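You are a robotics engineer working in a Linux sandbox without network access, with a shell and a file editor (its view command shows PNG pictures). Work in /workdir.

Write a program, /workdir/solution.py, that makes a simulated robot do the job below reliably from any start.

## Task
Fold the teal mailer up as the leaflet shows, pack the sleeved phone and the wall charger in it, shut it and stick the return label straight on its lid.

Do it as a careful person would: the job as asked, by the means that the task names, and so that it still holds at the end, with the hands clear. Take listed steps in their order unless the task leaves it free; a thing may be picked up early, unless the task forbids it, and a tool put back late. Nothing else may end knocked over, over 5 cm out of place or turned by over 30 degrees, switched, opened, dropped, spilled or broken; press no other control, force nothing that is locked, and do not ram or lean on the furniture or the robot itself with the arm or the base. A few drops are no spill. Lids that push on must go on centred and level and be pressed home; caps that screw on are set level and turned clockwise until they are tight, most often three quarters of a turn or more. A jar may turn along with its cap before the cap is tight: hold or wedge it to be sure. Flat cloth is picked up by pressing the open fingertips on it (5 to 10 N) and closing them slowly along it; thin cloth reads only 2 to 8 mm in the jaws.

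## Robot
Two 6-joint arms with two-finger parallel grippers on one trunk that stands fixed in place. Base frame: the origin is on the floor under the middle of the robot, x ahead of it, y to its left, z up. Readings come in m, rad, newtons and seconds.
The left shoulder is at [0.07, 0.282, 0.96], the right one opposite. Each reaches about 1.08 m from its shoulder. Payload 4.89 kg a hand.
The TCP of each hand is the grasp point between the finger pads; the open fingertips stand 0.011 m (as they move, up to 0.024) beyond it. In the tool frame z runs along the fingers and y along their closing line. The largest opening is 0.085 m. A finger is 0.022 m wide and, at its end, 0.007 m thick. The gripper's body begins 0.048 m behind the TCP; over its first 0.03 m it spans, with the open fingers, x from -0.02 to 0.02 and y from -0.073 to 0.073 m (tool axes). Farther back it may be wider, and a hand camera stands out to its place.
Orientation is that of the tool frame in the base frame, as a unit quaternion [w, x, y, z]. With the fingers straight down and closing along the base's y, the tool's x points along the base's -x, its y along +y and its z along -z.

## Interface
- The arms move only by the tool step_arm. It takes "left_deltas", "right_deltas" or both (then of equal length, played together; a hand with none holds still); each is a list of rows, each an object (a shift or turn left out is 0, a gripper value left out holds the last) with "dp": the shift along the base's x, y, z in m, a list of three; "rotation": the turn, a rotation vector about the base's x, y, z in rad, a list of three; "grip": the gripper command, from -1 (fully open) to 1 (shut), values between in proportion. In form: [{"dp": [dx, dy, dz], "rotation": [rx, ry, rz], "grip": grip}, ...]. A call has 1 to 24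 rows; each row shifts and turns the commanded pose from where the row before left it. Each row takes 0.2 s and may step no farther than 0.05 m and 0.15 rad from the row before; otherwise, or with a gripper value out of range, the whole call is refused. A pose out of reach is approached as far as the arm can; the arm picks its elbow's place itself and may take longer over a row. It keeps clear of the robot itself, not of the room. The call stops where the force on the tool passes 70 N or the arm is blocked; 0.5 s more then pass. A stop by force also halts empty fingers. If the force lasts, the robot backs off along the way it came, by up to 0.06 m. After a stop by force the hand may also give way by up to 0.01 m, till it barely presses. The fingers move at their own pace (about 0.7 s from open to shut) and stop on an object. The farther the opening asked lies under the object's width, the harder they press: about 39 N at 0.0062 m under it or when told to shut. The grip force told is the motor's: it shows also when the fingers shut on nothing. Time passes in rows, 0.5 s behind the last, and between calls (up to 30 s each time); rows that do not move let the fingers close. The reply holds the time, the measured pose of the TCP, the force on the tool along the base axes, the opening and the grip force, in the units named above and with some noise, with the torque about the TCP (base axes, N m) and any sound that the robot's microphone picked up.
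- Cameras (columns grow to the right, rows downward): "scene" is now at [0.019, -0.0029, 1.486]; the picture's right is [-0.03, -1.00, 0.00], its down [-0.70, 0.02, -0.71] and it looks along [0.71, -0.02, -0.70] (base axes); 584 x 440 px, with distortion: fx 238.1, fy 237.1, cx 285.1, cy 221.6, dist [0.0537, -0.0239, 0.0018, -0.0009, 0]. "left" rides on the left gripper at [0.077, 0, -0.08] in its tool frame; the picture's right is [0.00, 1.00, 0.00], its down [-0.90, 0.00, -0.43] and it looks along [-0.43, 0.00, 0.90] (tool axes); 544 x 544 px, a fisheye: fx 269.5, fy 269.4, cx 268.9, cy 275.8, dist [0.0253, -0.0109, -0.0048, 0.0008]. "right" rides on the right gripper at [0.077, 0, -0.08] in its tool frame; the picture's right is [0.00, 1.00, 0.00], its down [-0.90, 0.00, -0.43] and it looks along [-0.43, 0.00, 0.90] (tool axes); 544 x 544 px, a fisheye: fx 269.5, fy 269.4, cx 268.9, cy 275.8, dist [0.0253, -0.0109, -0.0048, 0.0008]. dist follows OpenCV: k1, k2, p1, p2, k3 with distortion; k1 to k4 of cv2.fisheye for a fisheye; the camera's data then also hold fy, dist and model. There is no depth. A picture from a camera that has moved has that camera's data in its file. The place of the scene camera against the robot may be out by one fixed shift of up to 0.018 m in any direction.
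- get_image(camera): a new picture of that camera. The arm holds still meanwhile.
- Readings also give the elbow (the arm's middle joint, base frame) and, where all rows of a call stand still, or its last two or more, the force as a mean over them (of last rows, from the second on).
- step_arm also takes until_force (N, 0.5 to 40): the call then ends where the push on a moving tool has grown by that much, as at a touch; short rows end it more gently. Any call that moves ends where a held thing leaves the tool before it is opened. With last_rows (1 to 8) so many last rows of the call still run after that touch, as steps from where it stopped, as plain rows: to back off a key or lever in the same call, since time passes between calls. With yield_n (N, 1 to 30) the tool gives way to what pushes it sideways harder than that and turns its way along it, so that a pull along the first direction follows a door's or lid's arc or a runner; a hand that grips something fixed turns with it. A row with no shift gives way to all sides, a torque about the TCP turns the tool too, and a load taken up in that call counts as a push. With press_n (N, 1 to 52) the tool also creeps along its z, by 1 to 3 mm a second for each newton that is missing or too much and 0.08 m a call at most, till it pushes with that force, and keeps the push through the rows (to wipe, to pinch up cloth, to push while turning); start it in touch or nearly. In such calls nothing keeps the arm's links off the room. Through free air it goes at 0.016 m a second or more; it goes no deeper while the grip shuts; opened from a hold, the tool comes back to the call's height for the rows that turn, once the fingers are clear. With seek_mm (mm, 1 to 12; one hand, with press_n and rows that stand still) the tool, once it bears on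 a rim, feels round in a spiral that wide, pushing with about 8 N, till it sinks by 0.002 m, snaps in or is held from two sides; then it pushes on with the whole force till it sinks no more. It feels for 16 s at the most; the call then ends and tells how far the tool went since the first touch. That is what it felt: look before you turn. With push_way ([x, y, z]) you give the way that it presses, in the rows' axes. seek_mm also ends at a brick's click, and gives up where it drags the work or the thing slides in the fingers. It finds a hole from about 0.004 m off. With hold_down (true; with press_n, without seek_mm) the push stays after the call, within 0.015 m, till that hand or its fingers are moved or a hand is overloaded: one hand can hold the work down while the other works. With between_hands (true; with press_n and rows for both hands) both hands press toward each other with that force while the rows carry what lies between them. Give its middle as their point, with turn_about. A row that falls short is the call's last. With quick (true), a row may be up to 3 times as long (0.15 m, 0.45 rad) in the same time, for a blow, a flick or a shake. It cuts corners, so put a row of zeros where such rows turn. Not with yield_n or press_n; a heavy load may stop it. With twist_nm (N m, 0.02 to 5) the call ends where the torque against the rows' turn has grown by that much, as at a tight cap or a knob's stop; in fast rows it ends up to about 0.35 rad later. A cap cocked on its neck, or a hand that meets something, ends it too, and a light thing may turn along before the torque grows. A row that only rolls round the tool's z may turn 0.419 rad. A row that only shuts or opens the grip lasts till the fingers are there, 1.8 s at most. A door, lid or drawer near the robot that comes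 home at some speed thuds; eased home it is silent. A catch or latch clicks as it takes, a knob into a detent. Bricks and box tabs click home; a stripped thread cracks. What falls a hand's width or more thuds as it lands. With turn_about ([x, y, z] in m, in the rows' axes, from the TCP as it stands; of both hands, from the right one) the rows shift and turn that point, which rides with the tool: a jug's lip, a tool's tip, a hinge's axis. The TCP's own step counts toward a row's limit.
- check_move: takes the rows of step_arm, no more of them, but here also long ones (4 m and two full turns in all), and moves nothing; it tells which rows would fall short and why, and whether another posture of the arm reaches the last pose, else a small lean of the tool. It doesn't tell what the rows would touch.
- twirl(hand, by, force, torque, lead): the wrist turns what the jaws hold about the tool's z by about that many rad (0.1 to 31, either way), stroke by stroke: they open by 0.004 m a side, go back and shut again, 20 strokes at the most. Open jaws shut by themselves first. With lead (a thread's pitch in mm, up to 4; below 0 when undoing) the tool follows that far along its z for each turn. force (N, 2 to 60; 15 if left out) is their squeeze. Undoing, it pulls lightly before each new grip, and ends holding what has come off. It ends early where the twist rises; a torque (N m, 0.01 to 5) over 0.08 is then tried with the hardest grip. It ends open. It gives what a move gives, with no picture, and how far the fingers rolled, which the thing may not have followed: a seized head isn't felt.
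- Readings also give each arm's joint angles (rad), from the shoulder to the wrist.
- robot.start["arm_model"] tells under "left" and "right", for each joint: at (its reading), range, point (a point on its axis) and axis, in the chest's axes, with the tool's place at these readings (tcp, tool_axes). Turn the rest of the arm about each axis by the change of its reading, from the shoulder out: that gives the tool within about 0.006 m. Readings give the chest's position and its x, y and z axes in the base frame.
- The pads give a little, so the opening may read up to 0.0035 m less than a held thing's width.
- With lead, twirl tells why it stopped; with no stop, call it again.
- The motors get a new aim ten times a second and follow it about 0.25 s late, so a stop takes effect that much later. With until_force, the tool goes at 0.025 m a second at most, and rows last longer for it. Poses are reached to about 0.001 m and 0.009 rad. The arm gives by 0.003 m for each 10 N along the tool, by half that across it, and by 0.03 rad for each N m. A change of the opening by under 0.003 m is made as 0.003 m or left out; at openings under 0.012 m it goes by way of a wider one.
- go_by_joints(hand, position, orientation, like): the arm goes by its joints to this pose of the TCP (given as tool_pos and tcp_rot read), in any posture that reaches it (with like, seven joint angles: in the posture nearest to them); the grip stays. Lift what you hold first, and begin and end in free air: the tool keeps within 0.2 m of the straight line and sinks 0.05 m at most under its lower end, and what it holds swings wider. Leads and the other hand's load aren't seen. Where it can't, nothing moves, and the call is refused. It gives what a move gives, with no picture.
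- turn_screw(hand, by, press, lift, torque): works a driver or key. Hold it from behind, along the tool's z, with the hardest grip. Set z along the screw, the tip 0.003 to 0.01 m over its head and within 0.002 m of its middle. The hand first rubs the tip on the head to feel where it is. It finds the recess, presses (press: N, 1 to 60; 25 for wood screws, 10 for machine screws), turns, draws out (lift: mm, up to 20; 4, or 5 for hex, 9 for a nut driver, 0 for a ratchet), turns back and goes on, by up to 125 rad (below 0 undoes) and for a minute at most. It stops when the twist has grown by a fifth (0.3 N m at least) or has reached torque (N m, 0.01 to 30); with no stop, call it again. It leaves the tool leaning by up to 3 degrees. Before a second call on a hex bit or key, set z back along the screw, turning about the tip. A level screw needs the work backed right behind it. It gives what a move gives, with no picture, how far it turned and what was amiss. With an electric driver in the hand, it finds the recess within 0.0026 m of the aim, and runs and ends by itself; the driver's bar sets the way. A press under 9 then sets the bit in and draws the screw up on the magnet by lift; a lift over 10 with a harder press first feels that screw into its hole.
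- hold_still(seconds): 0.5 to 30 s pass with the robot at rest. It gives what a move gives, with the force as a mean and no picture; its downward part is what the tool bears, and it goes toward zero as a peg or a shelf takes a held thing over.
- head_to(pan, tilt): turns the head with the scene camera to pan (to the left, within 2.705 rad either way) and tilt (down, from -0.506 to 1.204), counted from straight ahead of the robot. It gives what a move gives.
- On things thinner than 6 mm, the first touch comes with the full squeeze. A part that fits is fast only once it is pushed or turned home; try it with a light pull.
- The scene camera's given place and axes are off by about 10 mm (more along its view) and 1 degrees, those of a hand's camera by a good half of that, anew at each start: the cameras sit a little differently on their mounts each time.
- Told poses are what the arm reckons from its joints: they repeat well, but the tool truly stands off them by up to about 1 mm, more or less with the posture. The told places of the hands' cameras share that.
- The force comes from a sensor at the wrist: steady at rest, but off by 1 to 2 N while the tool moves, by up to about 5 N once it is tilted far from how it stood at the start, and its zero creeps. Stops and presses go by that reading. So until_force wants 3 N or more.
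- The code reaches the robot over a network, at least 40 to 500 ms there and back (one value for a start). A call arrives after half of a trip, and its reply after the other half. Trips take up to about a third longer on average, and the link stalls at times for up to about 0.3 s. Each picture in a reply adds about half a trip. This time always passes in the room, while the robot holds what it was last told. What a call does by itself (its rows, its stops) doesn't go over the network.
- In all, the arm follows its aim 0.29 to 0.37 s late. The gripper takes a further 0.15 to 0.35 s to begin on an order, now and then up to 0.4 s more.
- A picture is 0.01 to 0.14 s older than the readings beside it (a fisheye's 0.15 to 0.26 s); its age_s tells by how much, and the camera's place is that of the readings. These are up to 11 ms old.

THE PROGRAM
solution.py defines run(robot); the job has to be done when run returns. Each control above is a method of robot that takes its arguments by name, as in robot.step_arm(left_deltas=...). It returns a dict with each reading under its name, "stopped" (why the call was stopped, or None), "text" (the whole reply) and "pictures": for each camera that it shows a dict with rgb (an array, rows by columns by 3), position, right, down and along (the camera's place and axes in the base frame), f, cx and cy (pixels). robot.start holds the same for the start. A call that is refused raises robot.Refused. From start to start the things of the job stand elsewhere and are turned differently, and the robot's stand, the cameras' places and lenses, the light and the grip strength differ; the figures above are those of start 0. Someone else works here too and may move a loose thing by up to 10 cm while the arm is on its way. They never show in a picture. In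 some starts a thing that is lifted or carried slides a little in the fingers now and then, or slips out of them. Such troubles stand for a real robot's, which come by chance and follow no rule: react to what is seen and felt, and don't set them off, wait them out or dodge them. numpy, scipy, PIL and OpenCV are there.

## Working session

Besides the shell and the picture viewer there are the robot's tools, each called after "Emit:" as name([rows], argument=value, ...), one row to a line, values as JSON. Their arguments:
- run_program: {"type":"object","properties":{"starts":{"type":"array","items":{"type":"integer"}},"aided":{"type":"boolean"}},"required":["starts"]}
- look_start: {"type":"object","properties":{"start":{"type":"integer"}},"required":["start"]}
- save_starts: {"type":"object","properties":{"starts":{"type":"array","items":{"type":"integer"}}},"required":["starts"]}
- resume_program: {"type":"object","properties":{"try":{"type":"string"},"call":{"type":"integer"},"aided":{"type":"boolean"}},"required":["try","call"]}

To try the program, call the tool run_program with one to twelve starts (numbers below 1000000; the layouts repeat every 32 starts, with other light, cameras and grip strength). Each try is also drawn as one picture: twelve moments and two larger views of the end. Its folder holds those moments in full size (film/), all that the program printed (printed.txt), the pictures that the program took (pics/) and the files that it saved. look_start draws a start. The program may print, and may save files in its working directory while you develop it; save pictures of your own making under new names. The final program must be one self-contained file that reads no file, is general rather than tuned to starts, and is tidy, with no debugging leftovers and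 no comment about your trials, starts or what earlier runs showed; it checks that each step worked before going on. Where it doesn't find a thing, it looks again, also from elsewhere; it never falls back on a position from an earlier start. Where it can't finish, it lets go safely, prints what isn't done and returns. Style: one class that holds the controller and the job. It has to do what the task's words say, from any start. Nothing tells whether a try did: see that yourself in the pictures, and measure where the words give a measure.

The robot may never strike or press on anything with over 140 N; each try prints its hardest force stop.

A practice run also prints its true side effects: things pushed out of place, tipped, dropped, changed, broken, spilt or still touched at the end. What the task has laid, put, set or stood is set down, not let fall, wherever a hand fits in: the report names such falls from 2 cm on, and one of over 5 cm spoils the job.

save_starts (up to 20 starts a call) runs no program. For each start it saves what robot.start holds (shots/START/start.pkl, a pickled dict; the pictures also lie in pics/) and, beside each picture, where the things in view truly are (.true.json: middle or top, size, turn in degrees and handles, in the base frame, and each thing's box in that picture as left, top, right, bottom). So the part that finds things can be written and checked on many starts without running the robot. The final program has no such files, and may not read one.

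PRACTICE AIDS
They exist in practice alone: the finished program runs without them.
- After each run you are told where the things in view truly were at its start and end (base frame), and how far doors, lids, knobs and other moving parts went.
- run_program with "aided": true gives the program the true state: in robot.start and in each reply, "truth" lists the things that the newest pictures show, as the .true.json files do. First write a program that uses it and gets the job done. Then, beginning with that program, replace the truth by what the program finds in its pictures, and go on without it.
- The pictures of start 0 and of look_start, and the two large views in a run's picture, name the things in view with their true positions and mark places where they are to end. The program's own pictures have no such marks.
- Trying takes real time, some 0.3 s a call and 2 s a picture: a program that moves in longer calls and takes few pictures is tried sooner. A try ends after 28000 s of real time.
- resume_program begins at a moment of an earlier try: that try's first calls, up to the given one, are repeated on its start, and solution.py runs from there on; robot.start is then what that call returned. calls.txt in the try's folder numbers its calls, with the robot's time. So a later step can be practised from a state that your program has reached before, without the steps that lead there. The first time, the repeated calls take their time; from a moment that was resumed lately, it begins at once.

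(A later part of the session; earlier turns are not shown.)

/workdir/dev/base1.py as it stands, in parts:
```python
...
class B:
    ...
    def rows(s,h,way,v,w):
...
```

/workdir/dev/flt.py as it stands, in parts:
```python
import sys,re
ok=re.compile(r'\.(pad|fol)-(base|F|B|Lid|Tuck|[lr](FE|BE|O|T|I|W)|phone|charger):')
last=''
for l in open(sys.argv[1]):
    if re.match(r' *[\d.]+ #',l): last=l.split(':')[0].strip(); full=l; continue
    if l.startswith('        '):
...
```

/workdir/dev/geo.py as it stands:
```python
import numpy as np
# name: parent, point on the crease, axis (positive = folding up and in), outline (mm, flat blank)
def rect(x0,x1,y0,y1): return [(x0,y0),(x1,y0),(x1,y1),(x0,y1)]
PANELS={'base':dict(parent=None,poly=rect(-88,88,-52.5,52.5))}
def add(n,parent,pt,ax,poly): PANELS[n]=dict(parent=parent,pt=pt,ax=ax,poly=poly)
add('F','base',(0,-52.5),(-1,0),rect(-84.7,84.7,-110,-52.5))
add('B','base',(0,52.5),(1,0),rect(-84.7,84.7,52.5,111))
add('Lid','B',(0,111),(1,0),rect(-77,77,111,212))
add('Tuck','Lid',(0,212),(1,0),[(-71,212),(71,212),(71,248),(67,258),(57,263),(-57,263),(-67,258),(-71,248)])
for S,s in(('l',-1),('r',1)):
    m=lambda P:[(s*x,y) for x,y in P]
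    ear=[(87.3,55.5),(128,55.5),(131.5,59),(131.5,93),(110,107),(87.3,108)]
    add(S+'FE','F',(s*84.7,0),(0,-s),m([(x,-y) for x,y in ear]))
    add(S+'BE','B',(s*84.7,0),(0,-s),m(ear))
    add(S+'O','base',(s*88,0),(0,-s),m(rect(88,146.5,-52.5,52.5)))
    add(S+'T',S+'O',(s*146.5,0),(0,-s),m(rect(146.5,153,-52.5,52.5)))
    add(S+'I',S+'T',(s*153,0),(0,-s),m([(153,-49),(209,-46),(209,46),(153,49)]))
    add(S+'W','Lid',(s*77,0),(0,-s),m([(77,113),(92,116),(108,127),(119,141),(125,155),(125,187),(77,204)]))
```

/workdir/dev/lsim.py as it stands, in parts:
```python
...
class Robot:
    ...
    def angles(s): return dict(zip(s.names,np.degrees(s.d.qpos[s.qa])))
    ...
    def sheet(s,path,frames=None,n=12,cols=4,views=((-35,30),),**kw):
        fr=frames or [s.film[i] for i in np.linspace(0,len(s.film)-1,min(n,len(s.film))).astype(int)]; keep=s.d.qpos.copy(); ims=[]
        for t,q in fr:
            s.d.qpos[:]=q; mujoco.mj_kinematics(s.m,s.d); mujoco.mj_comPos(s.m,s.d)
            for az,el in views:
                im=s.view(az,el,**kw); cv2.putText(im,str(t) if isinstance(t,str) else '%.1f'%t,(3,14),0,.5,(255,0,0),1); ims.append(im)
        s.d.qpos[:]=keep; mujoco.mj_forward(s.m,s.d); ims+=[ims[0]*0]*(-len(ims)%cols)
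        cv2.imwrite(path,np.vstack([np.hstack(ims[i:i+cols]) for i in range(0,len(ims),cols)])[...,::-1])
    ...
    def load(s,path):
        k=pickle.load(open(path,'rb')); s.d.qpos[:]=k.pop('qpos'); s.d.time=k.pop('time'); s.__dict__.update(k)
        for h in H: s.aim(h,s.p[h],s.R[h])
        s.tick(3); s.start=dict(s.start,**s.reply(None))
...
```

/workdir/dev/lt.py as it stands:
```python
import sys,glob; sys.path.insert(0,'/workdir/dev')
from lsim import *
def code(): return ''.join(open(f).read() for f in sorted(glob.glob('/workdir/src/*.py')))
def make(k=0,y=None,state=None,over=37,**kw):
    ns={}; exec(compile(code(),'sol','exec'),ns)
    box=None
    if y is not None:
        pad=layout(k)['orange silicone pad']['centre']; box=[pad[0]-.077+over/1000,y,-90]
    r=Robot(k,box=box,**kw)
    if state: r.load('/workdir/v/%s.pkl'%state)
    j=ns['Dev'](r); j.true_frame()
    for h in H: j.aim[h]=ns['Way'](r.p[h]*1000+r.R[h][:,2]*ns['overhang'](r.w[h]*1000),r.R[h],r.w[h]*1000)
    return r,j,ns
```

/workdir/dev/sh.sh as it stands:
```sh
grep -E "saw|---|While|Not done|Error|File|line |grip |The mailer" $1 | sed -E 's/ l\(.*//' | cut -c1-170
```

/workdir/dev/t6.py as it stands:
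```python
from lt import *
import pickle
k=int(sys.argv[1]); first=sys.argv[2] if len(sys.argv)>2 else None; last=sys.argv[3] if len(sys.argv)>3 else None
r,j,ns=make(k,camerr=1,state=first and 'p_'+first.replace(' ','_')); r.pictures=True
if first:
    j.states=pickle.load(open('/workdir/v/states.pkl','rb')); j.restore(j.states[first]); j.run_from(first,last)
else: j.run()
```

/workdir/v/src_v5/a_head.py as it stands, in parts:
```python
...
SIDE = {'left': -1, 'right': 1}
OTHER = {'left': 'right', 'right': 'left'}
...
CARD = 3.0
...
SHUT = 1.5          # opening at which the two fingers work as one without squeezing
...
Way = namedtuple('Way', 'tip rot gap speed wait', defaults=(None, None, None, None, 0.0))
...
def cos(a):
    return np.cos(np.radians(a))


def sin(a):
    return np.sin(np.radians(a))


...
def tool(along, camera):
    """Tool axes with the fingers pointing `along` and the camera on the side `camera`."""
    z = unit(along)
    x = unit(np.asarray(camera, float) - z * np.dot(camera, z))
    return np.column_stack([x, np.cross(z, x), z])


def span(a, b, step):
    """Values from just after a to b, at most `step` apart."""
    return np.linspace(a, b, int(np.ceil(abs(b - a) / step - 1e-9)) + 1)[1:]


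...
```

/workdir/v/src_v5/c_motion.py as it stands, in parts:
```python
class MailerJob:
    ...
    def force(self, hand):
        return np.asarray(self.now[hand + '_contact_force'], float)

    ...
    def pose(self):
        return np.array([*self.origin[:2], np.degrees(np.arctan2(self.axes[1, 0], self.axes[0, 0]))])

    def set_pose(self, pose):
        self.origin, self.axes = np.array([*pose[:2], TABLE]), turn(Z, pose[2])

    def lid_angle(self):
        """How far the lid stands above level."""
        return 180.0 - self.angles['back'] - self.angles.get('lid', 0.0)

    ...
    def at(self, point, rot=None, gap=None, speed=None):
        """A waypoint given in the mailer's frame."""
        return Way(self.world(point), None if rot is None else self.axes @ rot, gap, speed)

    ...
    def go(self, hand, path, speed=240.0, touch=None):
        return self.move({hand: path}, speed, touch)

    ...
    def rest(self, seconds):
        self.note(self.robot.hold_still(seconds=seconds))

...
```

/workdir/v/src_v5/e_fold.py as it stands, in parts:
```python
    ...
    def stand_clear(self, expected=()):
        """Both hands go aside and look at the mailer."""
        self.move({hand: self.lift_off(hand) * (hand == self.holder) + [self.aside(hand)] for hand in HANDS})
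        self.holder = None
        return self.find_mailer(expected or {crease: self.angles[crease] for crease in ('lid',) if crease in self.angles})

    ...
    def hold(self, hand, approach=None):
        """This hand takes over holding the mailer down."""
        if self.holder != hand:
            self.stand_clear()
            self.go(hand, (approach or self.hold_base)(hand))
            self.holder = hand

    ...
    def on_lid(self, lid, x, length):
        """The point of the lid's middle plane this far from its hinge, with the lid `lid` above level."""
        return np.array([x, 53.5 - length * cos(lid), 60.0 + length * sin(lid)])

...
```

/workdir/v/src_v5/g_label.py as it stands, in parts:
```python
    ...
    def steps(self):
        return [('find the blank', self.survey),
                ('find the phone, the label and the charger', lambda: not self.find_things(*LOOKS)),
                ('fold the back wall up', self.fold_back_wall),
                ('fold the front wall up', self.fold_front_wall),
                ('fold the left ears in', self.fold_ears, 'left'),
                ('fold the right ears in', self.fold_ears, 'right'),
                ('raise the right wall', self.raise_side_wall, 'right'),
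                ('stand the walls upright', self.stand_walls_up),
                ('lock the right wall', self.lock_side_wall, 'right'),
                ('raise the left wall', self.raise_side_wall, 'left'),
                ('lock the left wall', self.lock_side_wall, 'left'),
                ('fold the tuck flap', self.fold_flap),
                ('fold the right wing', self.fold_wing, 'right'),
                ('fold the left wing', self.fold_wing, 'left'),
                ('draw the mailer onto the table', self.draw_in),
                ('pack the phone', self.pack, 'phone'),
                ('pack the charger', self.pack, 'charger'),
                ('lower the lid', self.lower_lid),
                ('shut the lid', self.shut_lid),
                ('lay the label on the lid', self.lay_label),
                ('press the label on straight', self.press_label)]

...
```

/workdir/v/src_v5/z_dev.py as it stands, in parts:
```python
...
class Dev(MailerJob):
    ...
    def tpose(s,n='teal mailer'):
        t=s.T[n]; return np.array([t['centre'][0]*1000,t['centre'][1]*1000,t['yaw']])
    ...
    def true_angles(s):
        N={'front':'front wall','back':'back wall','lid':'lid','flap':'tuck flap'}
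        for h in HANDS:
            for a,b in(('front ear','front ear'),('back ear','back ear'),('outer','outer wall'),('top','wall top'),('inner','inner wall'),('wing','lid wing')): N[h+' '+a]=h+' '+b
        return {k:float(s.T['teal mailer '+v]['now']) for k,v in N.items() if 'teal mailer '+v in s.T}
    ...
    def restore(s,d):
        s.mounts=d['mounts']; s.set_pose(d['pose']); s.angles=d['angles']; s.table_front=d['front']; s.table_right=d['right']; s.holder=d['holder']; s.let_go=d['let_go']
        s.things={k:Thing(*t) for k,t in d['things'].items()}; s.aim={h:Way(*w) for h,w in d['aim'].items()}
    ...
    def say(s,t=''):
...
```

```bash
cd /workdir/dev && (time python3 t6.py 0 > ../v/o0.txt) 2>&1 | grep real; sh sh.sh ../v/o0.txt | tail -32 | cut -c1-130; sed -n 192,202p lsim.py | cut -c1-250; mkdir -p ../v/k0; cp ../v/p_*.pkl ../v/states.pkl ../v/k0/
cat > t7.py <<'E'
"""steps in lsim with the truth (plus an offset) in place of vision"""
from lt import *
import pickle,io,contextlib
def start(first,k=0,weak={},off=(0,0,0),edit=None,d='k0'):
    r,j,ns=make(k,state=d+'/p_'+first.replace(' ','_')); j.states=pickle.load(open('/workdir/v/%s/states.pkl'%d,'rb')); j.restore(j.states[first])
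    for n,f in weak.items(): r.len[r.names.index(n)]*=f
    def fm(expected=(),cameras=None):
        j.rest(.5); p=j.tpose(); p[:2]+=ns['flat'](p[2])@off[:2]; p[2]+=off[2]; j.set_pose(p); A=j.true_angles(); j.angles.update({c:A[c] for c in [*j.angles,*expected] if c in expected or c.split()[-1] in('lid','flap','wing')})
    j.find_mailer=fm; j.persist=lambda what,step,*a:(j.say('--- '+what),step(*a))[1]; fm()
    return r,j,ns
def quiet(f,*a):
    o=io.StringIO()
    with contextlib.redirect_stdout(o):
        try: f(*a)
        except Exception as e: print('EXC',repr(e))
    return o.getvalue()
def odd(text,lim=2):
    import re
    ok=re.compile(r'\.(pad|fol)-(base|F|B|Lid|Tuck|[lr](FE|BE|O|T|I|W)|phone|charger):'); out=[]
    for l in text.split('\n'):
        if re.match(r' *[\d.]+ #',l): last=l.split(':')[0].split(None,2)[2]
        elif l.startswith('        '):
            body,_,bad=l.strip().partition('!!'); c=[x for x in body.split() if not ok.search(x) and int(x.split(':')[1])>=lim]
            if c or bad: out.append(last+'|'+' '.join(c)+bad)
        elif l.startswith('EXC'): out.append(l)
    return '; '.join(out)
E
cat > /tmp/a.py <<'E'
import sys; sys.path.insert(0,'/workdir/dev')
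from t7 import *
for f in (1,.8,.65,.5):
    r,j,ns=start('fold the right wing',weak={'Lid':f},off=(-2,1,0))
    t=quiet(j.fold_wing,'right'); A=r.angles(); print(f,{k:round(A[k]) for k in('Lid','Tuck','rW')},odd(t))
E
time python3 /tmp/a.py
```

```text
real	1m14.017s
      saw charger q0.72 [l] err [ 5.9 -5.5] 89.9
343.8 #186 grip phone margin 39 lean 14 gap 83: lW=68 box(-0 1 y-0 t0)
      saw phone q0.90 [l] err [-1.1 -0.5] 0.1
      saw mailer q0.73 [r] err [-0.7 -0.3] 1.1 
      saw mailer q0.78 [lr] err [ 0.2 -0.9] 0.2 lid -20(-23)
      saw phone q0.83 [lr] err [ 1.2 -0.4] -0.0
370.3 #205 --- pack the charger: F=86 lW=67 box(-0 1 y-0 t0)
      saw label q1.00 [l] err [0.2 0.3] 0.1
      saw charger q0.72 [l] err [ 6.  -5.8] -88.6
374.0 #208 grip charger margin 19 lean 0 gap 60:  box(-0 1 y-0 t0)
      saw charger q0.68 [l] err [0.6 0.2] -0.8
376.7 #211 grip charger margin 36 lean 0 gap 60: Tuck=45 box(-0 1 y-0 t0)
      saw charger q0.75 [l] err [5.8 0.5] 0.9
      saw mailer q0.78 [r] err [-0.6 -0.5] 1.0 
      saw mailer q0.79 [lr] err [ 0.2 -1.1] 0.2 lid -21(-23)
      saw charger q0.54 [lr] err [0.1 0.2] -0.3
402.7 #229 --- lower the lid: Tuck=46 lW=66 box(-0 1 y-0 t0)
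      saw mailer q0.77 [lr] err [ 0.3 -0.7] 0.2 lid -21(-23)
      saw mailer q0.09 [r] err [-23.1  44.9] 31.3 lid 30(-16)
      saw mailer q0.55 [r] err [ 0.2 -6.4] 0.0 lid 31(-16)
421.1 #240 --- shut the lid: Lid=-16 lW=47 box(-0 6 y-0 t0) phone(-1 5 11 y2 t0) charg(1 8 31 y-90 t0)
      saw mailer q0.55 [lr] err [ 0.1 -1.3] 0.2 lid -17(-21)
437.4 #248 --- shut the lid:  box(-0 1 y-0 t0)
      saw mailer q0.55 [lr] err [ 0.1 -1.1] 0.1 lid -26(-22)
      saw mailer q0.55 [lr] err [-0.1 -0.8] 0.4 lid -21(-26)
459.6 #261 --- shut the lid: Tuck=59 box(0 1 y-0 t0)
      saw mailer q0.54 [lr] err [ 0.2 -0.6] 0.3 lid -29(-26)
      saw mailer q0.58 [lr] err [ 0. -1.] 0.5 lid -22(-27)
481.8 #274 --- shut the lid: Tuck=58 box(-0 1 y-1 t0)
      saw mailer q0.56 [lr] err [ 0.2 -0.8] 0.4 lid -30(-27)
      saw mailer q0.56 [lr] err [-0.1 -0.8] 0.4 lid -22(-27)
Not done: shut the lid; lay the label on the lid; press the label on straight
    def save(s,path):
        pickle.dump(dict({k:getattr(s,k) for k in('tm','c','t0','p','R','w','wa','latched')},qpos=s.d.qpos.copy(),time=s.d.time),open(path,'wb'))
    def load(s,path):
        k=pickle.load(open(path,'rb')); s.d.qpos[:]=k.pop('qpos'); s.d.time=k.pop('time'); s.__dict__.update(k)
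        for h in H: s.aim(h,s.p[h],s.R[h])
        s.tick(3); s.start=dict(s.start,**s.reply(None))
if __name__=='__main__':
    import time
    r=Robot(0); t=time.time()
    r.step_arm(right_deltas=[dict(dp=[.015,.015,-.025],grip=1)]*10); print(time.time()-t,r.d.time,r.reply(None)['right_opening'],r.report())
    r.sheet('/workdir/v/a.png',[(0,r.d.qpos.copy())],views=((-35,30),(0,20),(60,40),(0,89)),size=450); print(time.time()-t)
1 {'Lid': -22, 'Tuck': 48, 'rW': 73} 
0.8 {'Lid': -23, 'Tuck': 42, 'rW': 74} wing over|l.wrist-Tuck:2
0.65 {'Lid': -23, 'Tuck': 42, 'rW': 73} wing over|l.wrist-Tuck:2
0.5 {'Lid': -24, 'Tuck': 42, 'rW': 72} wing over|l.wrist-Tuck:2
real	0m9.940s
user	0m10.021s
sys	0m0.071s
```

```bash
cd /workdir && sed -n 177,191p dev/lsim.py | cut -c1-250; cat > /tmp/a.py <<'E'
import sys; sys.path.insert(0,'/workdir/dev')
from t7 import *
r,j,ns=start('fold the right wing',off=(-2,1,0))
r.film_dt=.4; r.next_film=0
t=quiet(j.fold_wing,'right'); print(t[:900])
qa=dict(zip(r.names,r.qa)); b=r.m.joint(r.m.body('base').jntadr[0]).qposadr[0]
for tt,q in r.film[5:32]: print('%.1f'%tt,*['%s %.0f'%(k,np.degrees(q[qa[k]])) for k in('Lid','rW')],end=' | ')
r.sheet('/workdir/v/a.png',r.film[8:26:2],n=9,cols=3,views=((-20,55),),dist=.42,size=400,at=None)
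E
time python3 /tmp/a.py
```

```text
    def view(s,az=-60,el=35,dist=.75,size=330,at=None,fov=.36):
        B=s.d.body('base'); at=B.xpos+[0,0,.06] if at is None else at; a,e=np.radians([az,el])
        f=np.array([np.cos(a)*np.cos(e),-np.sin(a)*np.cos(e),-np.sin(e)]); r=np.cross(f,[0,0,1]); r/=np.linalg.norm(r); u=np.cross(f,r)
        g=np.linspace(-fov,fov,size); X,Y=np.meshgrid(g,g*.8); D=f+X[...,None]*r+Y[...,None]*u; D=D[np.linspace(0,size-1,int(size*.8)).astype(int)]; D/=np.linalg.norm(D,axis=-1,keepdims=True)
        rgb,gid,dist=s.render(at-f*dist,D.reshape(-1,3)); rgb=rgb.reshape(*D.shape); gid=gid.reshape(D.shape[:2])
        dark=s.m.geom_rgba[gid,0]<.16; rgb[dark]*=2.4
        ed=(gid!=np.roll(gid,1,0))|(gid!=np.roll(gid,1,1)); rgb[ed]*=.45; return np.clip(rgb,0,255).astype(np.uint8)
    def sheet(s,path,frames=None,n=12,cols=4,views=((-35,30),),**kw):
        fr=frames or [s.film[i] for i in np.linspace(0,len(s.film)-1,min(n,len(s.film))).astype(int)]; keep=s.d.qpos.copy(); ims=[]
        for t,q in fr:
            s.d.qpos[:]=q; mujoco.mj_kinematics(s.m,s.d); mujoco.mj_comPos(s.m,s.d)
            for az,el in views:
                im=s.view(az,el,**kw); cv2.putText(im,str(t) if isinstance(t,str) else '%.1f'%t,(3,14),0,.5,(255,0,0),1); ims.append(im)
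        s.d.qpos[:]=keep; mujoco.mj_forward(s.m,s.d); ims+=[ims[0]*0]*(-len(ims)%cols)
        cv2.imwrite(path,np.vstack([np.hstack(ims[i:i+cols]) for i in range(0,len(ims),cols)])[...,::-1])
290.4 #2 behind: F=88 B=91 Lid=-26 Tuck=50 lFE=89 lBE=89 lO=89 lT=84 lI=89 rFE=89 rBE=89 rO=89 rT=84 rI=89 rW=1 box(2 -1 y0 t0) l(-16 4 6)F(-0 -0 23)w1 r(118 103 87)F(0 0 0)w1
        l.pad-base:14
297.4 #4 wing over: F=87 Lid=-47 Tuck=48 rW=129 box(-7 8 y10 t0) l(-22 8 5)F(-6 3 24)w1 r(56 88 93)F(7 1 4)w1
        l.pad-base:15 r.fol-rW:12 r.pad-rW:10 l.wrist-Tuck:0

290.0 Lid -26 rW 1 | 290.4 Lid -26 rW 1 | 290.8 Lid -26 rW 1 | 291.2 Lid -21 rW 5 | 291.6 Lid -10 rW 17 | 292.1 Lid -1 rW 24 | 292.5 Lid 1 rW 37 | 292.9 Lid 4 rW 49 | 293.3 Lid 6 rW 68 | 293.7 Lid 6 rW 94 | 294.2 Lid 3 rW 117 | 294.6 Lid -16 rW 124 | 295.0 Lid -41 rW 127 | 295.4 Lid -45 rW 129 | 295.8 Lid -46 rW 129 | 296.3 Lid -46 rW 129 | 296.7 Lid -47 rW 129 | 297.1 Lid -47 rW 129 | 297.5 Lid -47 rW 129 | 297.9 Lid -26 rW 126 | 298.4 Lid -23 rW 113 | 298.8 Lid -22 rW 102 | 299.2 Lid -22 rW 85 | 299.6 Lid -22 rW 74 | 300.0 Lid -22 rW 74 | 300.5 Lid -22 rW 74 | 300.9 Lid -22 rW 74 | 
real	0m4.075s
user	0m3.875s
sys	0m0.074s
```

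View /workdir/v/a.png

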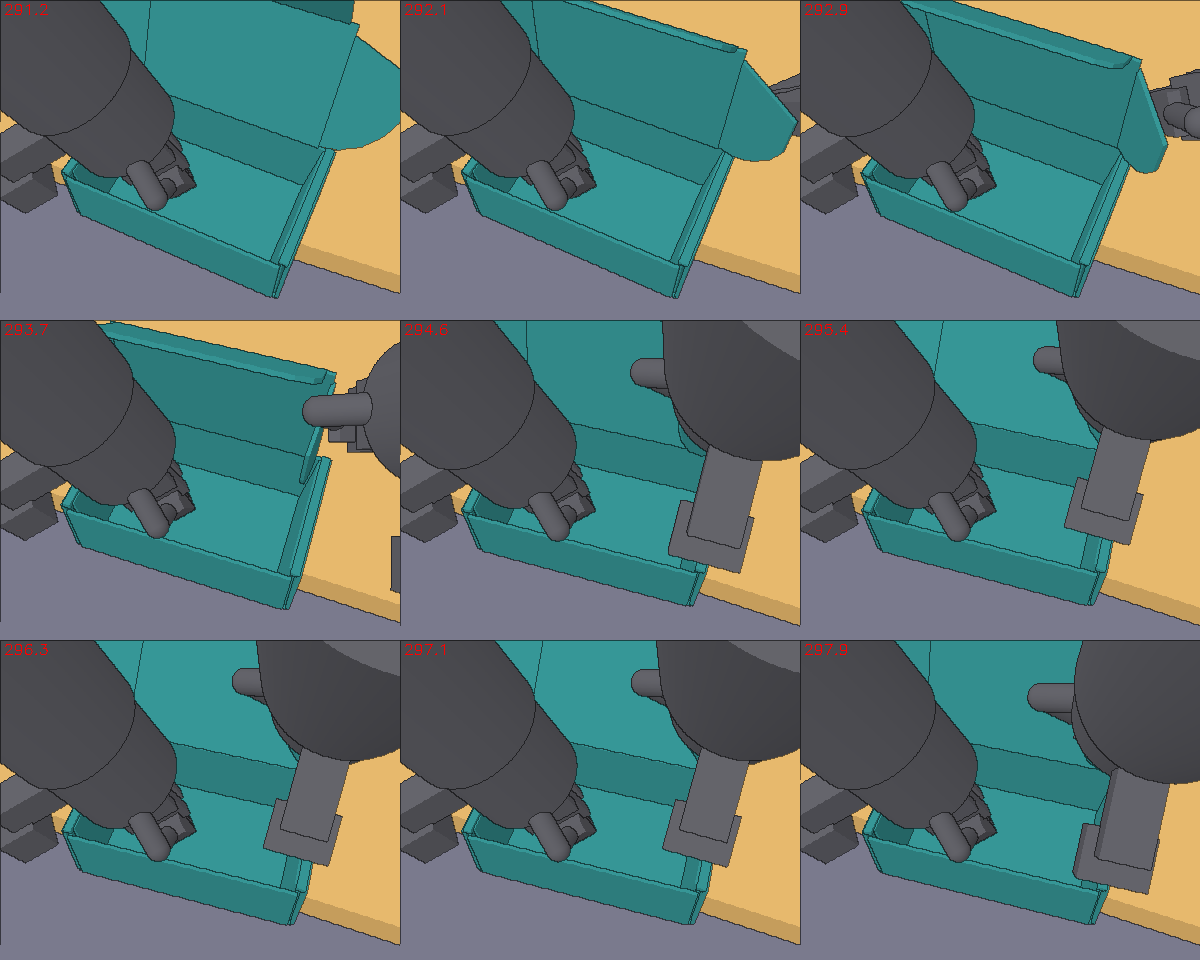

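```bash
cd /workdir && cat > /tmp/w.py <<'E'
import sys; sys.path.insert(0,'/workdir/dev')
from t7 import *
SRC='''
def fold_wing(self, hand, P):
    self.hold(OTHER[hand], self.hold_near)
    s, rest = SIDE[hand], self.lid_angle()
    def behind_wing(angle, lid):
        swing, reach = np.interp(angle, *P['swing']), np.interp(angle, *P['reach'])
        lean = min(lid, np.interp(angle, [20, 130], [97, 112]))
        up, ahead = np.array([0, -cos(lean), sin(lean)]), np.array([0, -sin(lean), -cos(lean)])
        rot = tool(-s * cos(swing) * X - sin(swing) * ahead - P['slope'] * up, -up)
        ahead = np.array([0, -sin(lid), -cos(lid)])
        point = self.on_lid(lid, s * 77, P['L']) + reach * (s * cos(angle) * X + sin(angle) * ahead)
        point = point + CARD / 2 * (s * sin(angle) * X - cos(angle) * ahead)
        return self.at(point + 11 * rot[:, 0] - 6.5 * (cos(swing) * ahead - s * sin(swing) * X), rot, SHUT)
    first = behind_wing(-36, rest)
    self.go(hand, [Way(first.tip + self.axes @ [s * 75, -50, 70], first.rot, SHUT), Way(first.tip + self.axes @ [s * 45, 5, 15]), first])
    self.say('behind')
    low=P['low'](rest); bend=P['bend']; free=P['free']
    self.go(hand, [behind_wing(a, np.interp(a,P['lida'],[rest,low,low,P['mid']])) for a in span(-36, 175, 15)]
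            + [behind_wing(175, lid) for lid in span(P['mid'], bend, 15)] + [Way(wait=1.4)], 70)
    self.say('wing over'); self.top=self.raw.angles()
    self.go(hand, [behind_wing(175, (bend + 2 * free) / 3)] + [behind_wing(a, free) for a in span(175, 75, 25)]
            + [Way(behind_wing(75, free).tip + self.axes @ [s * 50, -25, 30])], 130)
    self.stand_clear({'lid': -28.0, hand + ' wing': 95.0})
'''
def trial(P,weak,off,first='fold the tuck flap'):
    r,j,ns=start(first,weak={'Lid':weak},off=off); exec(SRC,ns); out=''
    for hand in ('right','left'):
        r.film=[]; r.film_dt=.2; r.next_film=0; p0=j.tpose()
        t=quiet(ns['fold_wing'],j,hand,P); A=r.angles(); W=hand[0]+'W'
        lid=max(np.degrees(q[r.qa[r.names.index('Lid')]]) for _,q in r.film); d=j.tpose()-p0
        out+=' | %s %3.0f/%3.0f lid %3.0f %3.0f %3.0f box %2.0f %3.0f %s'%(W,j.top[W],A[W],lid,j.top['Lid'],A['Lid'],np.hypot(*d[:2]),d[2],odd(t))
    return out
P0=dict(swing=([0,70,170],[-13,0,80]),reach=([0,60,180],[42,40,36]),slope=.7,L=54,low=lambda r:r,lida=[-10,40,100,175],mid=95,bend=135,free=105)
SC=[(1,(0,0,0)),(.7,(-2,2,0)),(.7,(2,2,0)),(1.5,(2,-2,0)),(1.5,(-2,-2,0))]
def test(name,sc=SC,**kw):
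    print(name)
    for w,o in sc: print('  ',w,o[:2],trial(dict(P0,**kw),w,o),flush=True)
E
cat > /tmp/a.py <<'E'
from w import *
test('anticipate',swing=([0,100,170],[-10,55,80]),reach=([0,60,120,180],[38,34,35,36]),L=48,low=lambda r:(r+90)/2-9)
E
cat > /tmp/b.py <<'E'
from w import *
test('old')
E
cd /tmp; (python3 a.py > a.txt & python3 b.py > b.txt; wait); cat a.txt b.txt
```

```text
anticipate
   1 (0, 0)  | rW 172/103 lid   3 -42 -12 box  1   2  | lW 172/103 lid   4 -43 -13 box  1  -2 
   0.7 (-2, 2)  | rW 170/102 lid   4 -46 -17 box  1   2  | lW 122/ 69 lid   4 -37 -17 box 11 -11 
   0.7 (2, 2)  | rW 164/ 97 lid   4 -49 -19 box  1   2  | lW 127/ 72 lid   4 -36 -18 box 12 -12 
   1.5 (2, -2)  | rW 173/104 lid   2 -35  -6 box  2   3  | lW 179/108 lid   5 -35  -6 box  2  -2 
   1.5 (-2, -2)  | rW 179/107 lid   2 -34  -6 box  2   3  | lW 173/104 lid   4 -36  -6 box  3  -3 
old
   1 (0, 0)  | rW 120/ 74 lid   5 -30  -1 box 12  12 wing over|r.outer-rW:2 | lW 130/ 74 lid   8 -40  -8 box 12  -9 wing over|l.outer-lW:2
   0.7 (-2, 2)  | rW 121/ 74 lid   6 -34  -3 box 13  13 wing over|r.outer-rW:3 | lW 128/ 73 lid  11 -43  -8 box 11  -8 
   0.7 (2, 2)  | rW 118/ 73 lid   6 -34  -3 box 11  11 wing over|r.outer-rW:2 | lW 131/ 75 lid   9 -42  -9 box 13 -10 wing over|l.outer-lW:2
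   1.5 (2, -2)  | rW 121/ 75 lid   5 -25  -0 box 12  12  | lW 132/ 75 lid   8 -31  -2 box 15 -12 
   1.5 (-2, -2)  | rW 125/ 76 lid   5 -23  -1 box 14  13  | lW 137/ 79 lid   8 -34  -5 box 12  -9 
```

```bash
cd /tmp; cat > /tmp/a.py <<'E'
from w import *
test('A',swing=([0,100,150],[-10,60,80]),reach=([0,60,120,180],[38,36,40,38]),L=50,low=lambda r:(r+90)/2-10,lida=[-10,40,130,175],mid=92)
test('B',swing=([0,100,150],[-10,60,80]),reach=([0,60,120,180],[38,36,40,38]),L=54,low=lambda r:85+.25*(r-90),lida=[-10,40,140,175],mid=90)
E
cat > /tmp/b.py <<'E'
from w import *
test('C',swing=([0,100,150],[-10,70,85]),reach=([0,60,120,180],[36,32,36,38]),L=54,low=lambda r:82+.25*(r-90),lida=[-10,40,140,175],mid=90)
test('D',swing=([0,100,150],[-10,70,85]),reach=([0,60,120,180],[36,32,36,38]),L=54,low=lambda r:82+.25*(r-90),lida=[-10,40,140,175],mid=90,slope=.5)
E
(python3 a.py > a.txt & python3 b.py > b.txt; wait); cat a.txt b.txt
```

```text
A
   1 (0, 0)  | rW 172/103 lid   3 -44 -13 box  1   2 wing over|r.drv-left_body:13 | lW 171/102 lid   4 -45 -14 box  1  -1 wing over|l.drv-right_body:9
   0.7 (-2, 2)  | rW 170/102 lid   4 -49 -20 box  1   1 wing over|r.drv-left_body:13 | lW 156/ 93 lid   3 -57 -25 box  1  -2 
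   0.7 (2, 2)  | rW 163/ 97 lid   4 -53 -22 box  1   1 wing over|r.drv-left_body:12 | lW 155/ 93 lid   3 -56 -24 box  4  -4 
   1.5 (2, -2)  | rW 178/107 lid   2 -35  -6 box  1   2 wing over|r.drv-left_body:13 | lW 179/108 lid   4 -36  -7 box  2  -2 wing over|l.drv-right_body:10
   1.5 (-2, -2)  | rW 179/108 lid   2 -34  -6 box  2   3 wing over|r.drv-left_body:13 | lW 179/108 lid   4 -37  -8 box  1  -1 wing over|l.drv-right_body:11
B
   1 (0, 0)  | rW 172/103 lid   4 -45 -14 box  0   1 wing over|r.drv-left_body:12 | lW 171/102 lid   4 -45 -14 box  1  -1 
   0.7 (-2, 2)  | rW 165/ 98 lid   4 -52 -22 box  0   1 wing over|r.drv-left_body:11 | lW 151/ 91 lid   3 -58 -26 box  3  -3 
   0.7 (2, 2)  | rW 161/ 96 lid   4 -54 -23 box  0   1 wing over|r.drv-left_body:11 | lW 152/ 92 lid   3 -57 -25 box  4  -4 
   1.5 (2, -2)  | rW 173/104 lid   2 -39  -9 box  1   2 wing over|r.drv-left_body:10 | lW 179/108 lid   4 -38  -9 box  1  -2 wing over|l.drv-right_body:11
   1.5 (-2, -2)  | rW 179/108 lid   3 -36  -7 box  1   2 wing over|r.drv-left_body:9 | lW 176/105 lid   4 -40  -9 box  1  -1 
C
   1 (0, 0)  | rW 177/106 lid   3 -40 -11 box  1   2 wing over|r.drv-left_body:23 arms -0.01 | lW 176/106 lid   4 -41 -11 box  1  -2 wing over|l.drv-right_body:17 arms -0.01
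   0.7 (-2, 2)  | rW 163/ 97 lid   4 -52 -22 box  0   2 wing over|r.drv-left_body:22 arms -0.01 | lW 150/ 89 lid   3 -59 -27 box  2  -2 wing over|l.drv-right_body:14 arms -0.01
   0.7 (2, 2)  | rW 159/ 94 lid   4 -53 -23 box  0   2 wing over|r.drv-left_body:22 arms -0.01 | lW 148/ 89 lid   3 -56 -24 box  5  -5 wing over|l.drv-right_body:13 arms -0.01
   1.5 (2, -2)  | rW 178/107 lid   2 -35  -6 box  1   3 wing over|r.drv-left_body:22 arms -0.01 | lW 179/108 lid   5 -36  -7 box  2  -2 wing over|l.drv-right_body:17 arms -0.01
   1.5 (-2, -2)  | rW 178/107 lid   2 -36  -7 box  1   2 wing over|r.drv-left_body:24 arms -0.01 | lW 177/107 lid   4 -35  -7 box  2  -2 wing over|l.drv-right_body:19 arms -0.01
D
   1 (0, 0)  | rW 177/107 lid   3 -39 -10 box  1   3 wing over|l.drv-right_fol:14 r.drv-left_body:24 arms -0.01 | lW 176/106 lid   4 -40 -11 box  2  -2 wing over|l.drv-right_body:24 arms -0.01
   0.7 (-2, 2)  | rW 164/ 98 lid   4 -50 -20 box  1   2 wing over|l.drv-right_fol:15 r.drv-left_body:24 arms -0.01 | lW 164/ 98 lid   4 -51 -21 box  1  -2 wing over|l.drv-right_body:23 arms -0.01
   0.7 (2, 2)  | rW 161/ 96 lid   4 -50 -20 box  1   2 wing over|l.drv-right_fol:12 r.drv-left_body:28 arms -0.01 | lW 164/ 97 lid   4 -50 -20 box  3  -3 wing over|l.drv-right_body:23 arms -0.01
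   1.5 (2, -2)  | rW 178/107 lid   2 -34  -6 box  2   3 wing over|l.drv-right_fol:10 r.drv-left_body:24 arms -0.01 | lW 178/107 lid   5 -36  -7 box  2  -2 wing over|l.drv-right_body:27 arms -0.01
   1.5 (-2, -2)  | rW 178/107 lid   2 -36  -7 box  1   2 wing over|r.drv-left_body:24 arms -0.01 | lW 177/107 lid   3 -35  -7 box  3  -3 wing over|l.drv-right_body:26 arms -0.01
```

```bash
cd /tmp; sed -i "s/self.hold(OTHER\[hand\], self.hold_near)/self.hold(OTHER[hand], lambda h: self.press_path([SIDE[h] * P['hx'], -6], [-SIDE[h] * P['hl'][0], P['hl'][1], -1], -Y, 14))/; s/^P0=dict(/P0=dict(hx=22,hl=(.25,.36),/" w.py; cat > /tmp/a.py <<'E'
from w import *
test('A',swing=([0,100,160],[-10,55,78]),reach=([0,60,120,180],[38,36,40,38]),L=50,low=lambda r:(r+90)/2-10,lida=[-10,40,130,175],mid=92,bend=140)
test('B',swing=([0,100,170],[-10,45,75]),reach=([0,60,120,180],[38,36,40,38]),L=50,low=lambda r:83+.25*(r-90),lida=[-10,40,140,175],mid=90,bend=140)
E
cat > /tmp/b.py <<'E'
from w import *
test('C',swing=([0,100,160],[-10,55,78]),reach=([0,60,120,180],[38,34,38,34]),L=48,low=lambda r:82+.25*(r-90),lida=[-10,40,140,175],mid=90,bend=140,slope=.55)
test('D',swing=([0,100,160],[-10,45,70]),reach=([0,60,120,180],[38,34,40,34]),L=48,low=lambda r:80+.25*(r-90),lida=[-10,40,140,175],mid=90,bend=140,slope=.55)
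E
(python3 a.py > a.txt & python3 b.py > b.txt; wait); cat a.txt b.txt | cut -c1-200
```

```text
A
   1 (0, 0)  | rW 136/ 78 lid   9 -56 -19 box 14   5 behind|l.outer-lI:13 l.outer-lT:10; wing over|l.outer-lT:10 l.outer-lI:10 r.outer-rW:3 | lW -17/ -0 lid  35   6   0 box 155  -7 behind|r.outer-rT:3
   0.7 (-2, 2)  | rW 115/ 69 lid  15 -38 -11 box 18  10 behind|l.outer-lT:10 l.outer-lI:14; wing over|l.outer-lT:10 l.outer-lI:11 r.outer-rW:3 | lW 161/ 95 lid  10 -61 -25 box  8   2 behind|l.outer-lT
   0.7 (2, 2)  | rW 121/ 69 lid   9 -46 -16 box 15   8 behind|l.outer-lT:11 l.outer-lI:11; wing over|l.outer-lT:9 l.outer-lI:8 | lW 123/ 69 lid  11 -45 -13 box 19  -8 behind|r.outer-rT:11 r.outer-rI:1
   1.5 (2, -2)  | rW 116/ 71 lid   5 -28  -2 box 16  10 behind|l.outer-lT:10 l.outer-lI:11; wing over|l.outer-lT:8 l.outer-lI:7 r.outer-rW:4 | lW 126/ 71 lid  10 -36  -7 box 20  -9 behind|r.outer-rT:1
   1.5 (-2, -2)  | rW 117/ 71 lid   8 -31  -1 box 18   9 behind|l.outer-lT:9 l.outer-lI:14; wing over|l.outer-lT:9 l.outer-lI:11 r.outer-rW:3 | lW 116/ 69 lid   9 -33  -5 box 17 -10 behind|r.outer-rT:
B
   1 (0, 0)  | rW 112/ 68 lid  10 -37  -9 box 17   9 behind|l.outer-lI:13 l.outer-lT:10; wing over|l.outer-lT:10 l.outer-lI:10 r.outer-rW:3 | lW 112/ 68 lid  11 -38  -8 box 19  -9 behind|r.outer-rT:11
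   0.7 (-2, 2)  | rW 115/ 68 lid  21 -28  -5 box 21  12 behind|l.outer-lT:10 l.outer-lI:14; wing over|l.outer-lT:10 l.outer-lI:11 r.outer-rW:3 | lW 161/ 96 lid  10 -59 -24 box  8   1 behind|l.outer-lT
   0.7 (2, 2)  | rW 111/ 68 lid  12 -41 -12 box 15   9 behind|l.outer-lT:11 l.outer-lI:11; wing over|l.outer-lT:9 l.outer-lI:8 r.outer-rW:2 | lW 112/ 67 lid  11 -39 -10 box 20  -9 behind|r.outer-rI:14
   1.5 (2, -2)  | rW 114/ 69 lid   6 -28  -3 box 17  10 behind|l.outer-lT:10 l.outer-lI:11; wing over|l.outer-lT:8 l.outer-lI:7 r.outer-rW:4 | lW 114/ 69 lid  11 -28  -2 box 21 -10 behind|r.outer-rI:1
   1.5 (-2, -2)  | rW 117/ 68 lid  32 -21   2 box 19  11 behind|l.outer-lT:9 l.outer-lI:14; wing over|l.outer-lT:9 l.outer-lI:11 r.outer-rW:7 | lW 167/ 99 lid   9 -49 -15 box  9  -1 behind|l.outer-lT:
C
   1 (0, 0)  | rW 113/ 67 lid   8 -36  -8 box 16   8 behind|l.outer-lI:13 l.outer-lT:10; wing over|l.outer-lT:10 l.outer-lI:10 r.outer-rW:3 | lW 114/ 66 lid   8 -33  -8 box 18  -9 behind|r.outer-rI:13
   0.7 (-2, 2)  | rW 113/ 67 lid  12 -36  -9 box 18   9 behind|l.outer-lT:10 l.outer-lI:14; wing over|l.outer-lT:10 l.outer-lI:11 r.outer-rW:2 | lW 154/ 91 lid  10 -55 -20 box 10  -2 behind|l.outer-lT
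   0.7 (2, 2)  | rW 112/ 67 lid   8 -40 -11 box 15   8 behind|l.outer-lT:11 l.outer-lI:11; wing over|l.outer-lT:9 l.outer-lI:8 | lW 113/ 66 lid  11 -40 -11 box 19  -8 behind|r.outer-rT:10 r.outer-rI:1
   1.5 (2, -2)  | rW 115/ 68 lid   5 -26  -1 box 16   9 behind|l.outer-lT:10 l.outer-lI:11; wing over|l.outer-lT:8 l.outer-lI:7 r.outer-rW:3 | lW 113/ 67 lid  12 -34  -5 box 19  -8 behind|r.outer-rI:1
   1.5 (-2, -2)  | rW 113/ 67 lid   9 -32  -5 box 18   8 behind|l.outer-lT:9 l.outer-lI:14; wing over|l.outer-lT:9 l.outer-lI:11 r.outer-rW:3 | lW 116/ 67 lid   4 -23  -2 box 16 -10 behind|r.outer-rT:
D
   1 (0, 0)  | rW 108/ 62 lid   9 -24  -3 box 17  10 behind|l.outer-lI:13 l.outer-lT:10; wing over|l.outer-lT:10 l.outer-lI:10 r.outer-rW:3 | lW 107/ 61 lid  11 -28  -1 box 19  -9 behind|r.outer-rI:13
   0.7 (-2, 2)  | rW 110/ 61 lid  16 -20  -1 box 20  11 behind|l.outer-lT:10 l.outer-lI:14; wing over|l.outer-lT:10 l.outer-lI:11 r.outer-rW:3 | lW 162/ 96 lid  10 -59 -25 box  8   1 behind|l.outer-lT
   0.7 (2, 2)  | rW 106/ 61 lid  10 -33  -7 box 15   9 behind|l.outer-lT:11 l.outer-lI:11; wing over|l.outer-lT:9 l.outer-lI:8 | lW 107/ 61 lid  11 -32   0 box 19  -8 behind|r.outer-rI:14 r.outer-rT:1
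   1.5 (2, -2)  | rW 112/ 63 lid   5 -12  -1 box 17  10 behind|l.outer-lT:10 l.outer-lI:11; wing over|l.outer-lT:8 l.outer-lI:7 r.outer-rW:3 | lW 109/ 62 lid  10 -18  -0 box 21 -10 behind|r.outer-rW:2
   1.5 (-2, -2)  | rW 109/ 62 lid  10 -17  -1 box 18   9 behind|l.outer-lT:9 l.outer-lI:14; wing over|l.outer-lT:9 l.outer-lI:11 r.outer-rW:3 | lW 109/ 62 lid   7 -17  -1 box 18 -10 behind|r.outer-rI:
```

```bash
cd /tmp; sed -i "s/hx=22,hl=(.25,.36)/hx=10,hl=(.22,.34)/" w.py; (python3 a.py > a.txt & python3 b.py > b.txt; wait); cat a.txt b.txt | sed 's/wing over|//g' | cut -c1-170
```

```text
A
   1 (0, 0)  | rW 120/ 75 lid   4 -26  -3 box 13  15  | lW 170/102 lid  14 -51 -19 box  1  -0 
   0.7 (-2, 2)  | rW 119/ 75 lid   5 -31  -6 box 14  16 r.outer-rW:2 | lW 168/100 lid  14 -54 -22 box  1  -0 
   0.7 (2, 2)  | rW 118/ 74 lid   5 -33  -7 box 12  14  | lW 169/101 lid  13 -55 -22 box  1  -0 
   1.5 (2, -2)  | rW 136/ 82 lid   2 -22  -2 box 12  15  | lW 179/108 lid   9 -40 -10 box  4  -3 
   1.5 (-2, -2)  | rW 176/106 lid   2 -26  -2 box  8   9  | lW 172/103 lid   7 -37  -8 box  6  -5 
B
   1 (0, 0)  | rW 120/ 73 lid   5 -20  -2 box 14  16 r.outer-rW:2 | lW 168/100 lid  11 -53 -20 box  1  -0 
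   0.7 (-2, 2)  | rW 119/ 73 lid   5 -23  -4 box 15  17 r.outer-rW:3 | lW 166/ 99 lid  13 -56 -23 box  1  -0 
   0.7 (2, 2)  | rW 117/ 71 lid   5 -26  -4 box 13  15 r.outer-rW:2 | lW 167/100 lid  11 -56 -23 box  1  -0 
   1.5 (2, -2)  | rW 121/ 73 lid   3 -16  -2 box 14  15  | lW 179/108 lid   7 -42 -11 box  4  -2 
   1.5 (-2, -2)  | rW 125/ 75 lid   4 -12  -1 box 15  17 r.outer-rW:2 | lW 179/108 lid   5 -44 -13 box  1  -0 
C
   1 (0, 0)  | rW 120/ 72 lid   3 -20  -2 box 13  15  | lW 170/101 lid  10 -51 -18 box  1  -0 
   0.7 (-2, 2)  | rW 120/ 72 lid   5 -24  -3 box 13  15  | lW 169/101 lid  11 -53 -21 box  1  -0 
   0.7 (2, 2)  | rW 117/ 70 lid   4 -27  -5 box 12  13  | lW 170/101 lid  11 -53 -22 box  1  -0 
   1.5 (2, -2)  | rW 121/ 72 lid   2 -16  -2 box 12  14  | lW 124/ 71 lid   6 -29  -4 box 15 -13 
   1.5 (-2, -2)  | rW 125/ 74 lid   3 -12  -1 box 14  16  | lW 179/108 lid   4 -43 -12 box  1  -0 
D
   1 (0, 0)  | rW 113/ 65 lid   4 -17  -2 box 14  15  | lW 167/ 99 lid   9 -53 -20 box  1  -0 
   0.7 (-2, 2)  | rW 113/ 66 lid   5 -19  -3 box 14  16  | lW 164/ 97 lid  10 -58 -24 box  1  -0 
   0.7 (2, 2)  | rW 111/ 64 lid   5 -23  -3 box 12  14  | lW 164/ 98 lid  10 -60 -25 box  1  -0 
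   1.5 (2, -2)  | rW 115/ 66 lid   2 -12  -1 box 13  15  | lW 179/108 lid   5 -45 -13 box  1  -1 
   1.5 (-2, -2)  | rW 117/ 67 lid   4  -9  -1 box 15  17  | lW 179/108 lid   5 -45 -13 box  1  -0 
```

```bash
cd /tmp; cat > /tmp/a.py <<'E'
from w import *
P=dict(P0,swing=([0,100,160],[-10,55,78]),reach=([0,60,120,180],[38,36,40,38]),L=50,low=lambda r:(r+90)/2-10,lida=[-10,40,130,175],mid=92,bend=140)
r,j,ns=start('fold the tuck flap'); exec(SRC,ns)
old=r.tick; rows=[]
def tick(n=1):
    old(n); A=r.angles(); B=r.d.body('base'); R=B.xmat.reshape(3,3); p,Rr=r.pose('right'); tip=(p+Rr[:,2]*.0244-B.xpos)@R*1000
    if r.d.time>tick.t and getattr(j,'last','')=='behind': tick.t=r.d.time+.25; rows.append('lid %.0f W %.0f yaw %.0f tip %s F %s %s'%(A['Lid'],A['rW'],np.degrees(np.arctan2(R[1,0],R[0,0]))+90,tip.round(),(r.force('right')@R).round(1),[k[0][6:]+'-'+k[1] for k in r.touch if 'base' not in k[1]])); r.touch={}
tick.t=0; r.tick=tick; r.film_dt=.25; r.next_film=0
quiet(ns['fold_wing'],j,'right',P); print('\n'.join(rows[:22]))
E
python3 a.py
```

```text
lid 1 W 1 yaw -6 tip [108. 113.  69.] F [0. 0. 0.] []
lid 1 W 1 yaw -6 tip [112. 107.  72.] F [0. 0. 0.] []
lid 1 W 1 yaw -6 tip [115.  96.  76.] F [0. 0. 0.] []
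lid 1 W 1 yaw -6 tip [116.  85.  79.] F [0. 0. 0.] []
lid 1 W 1 yaw -6 tip [115.  77.  81.] F [0. 0. 0.] []
lid 1 W 1 yaw -6 tip [114.  70.  83.] F [0. 0. 0.] []
lid 2 W 9 yaw -6 tip [112.  64.  83.] F [ 1.2  0.8 -0. ] ['fol-c_rW']
lid 3 W 20 yaw -6 tip [109.  59.  83.] F [ 2.1  1.  -0.1] ['fol-c_rW']
lid 3 W 32 yaw -6 tip [106.  54.  84.] F [ 2.9  1.  -0.2] ['fol-c_rW']
lid 3 W 45 yaw -6 tip [102.  50.  84.] F [ 3.   0.6 -0.3] ['fol-c_rW']
lid 4 W 57 yaw -6 tip [97. 46. 85.] F [ 2.7  0.7 -0.1] ['fol-c_rW']
lid 4 W 71 yaw -6 tip [92. 42. 85.] F [ 2.7  0.3 -0.2] ['fol-c_rW']
lid 4 W 84 yaw -6 tip [88. 40. 86.] F [8.5 0.2 1.3] ['fol-c_rW', 'pad-c_rW']
lid 4 W 98 yaw -4 tip [86. 38. 86.] F [12.4  1.1  2.2] ['fol-c_rW', 'pad-c_rW']
lid 4 W 114 yaw -1 tip [83. 36. 86.] F [12.8  0.2  2.9] ['fol-c_rW', 'pad-c_rW']
lid 1 W 125 yaw 2 tip [81. 36. 86.] F [11.3  0.1  0.2] ['fol-c_rW', 'pad-c_rW']
lid -2 W 130 yaw 5 tip [79. 37. 87.] F [ 9.6 -1.7  0.3] ['fol-c_rW', 'pad-c_rW']
lid -5 W 131 yaw 7 tip [78. 37. 88.] F [ 8.3 -2.1 -0.9] ['fol-c_rW', 'pad-c_rW']
lid -7 W 132 yaw 8 tip [77. 38. 89.] F [ 6.1 -2.6 -2. ] ['fol-c_rW', 'pad-c_rW']
lid -10 W 131 yaw 8 tip [76. 38. 93.] F [ 4.3 -2.3 -2.1] ['fol-c_rW', 'pad-c_rW']
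lid -10 W 129 yaw 9 tip [76. 38. 93.] F [ 3.6 -2.4 -2.1] ['fol-c_rW', 'pad-c_rW']
lid -21 W 125 yaw 9 tip [77. 47. 92.] F [ 3.1 -3.6  6. ] ['fol-c_rW', 'pad-c_rW']
```

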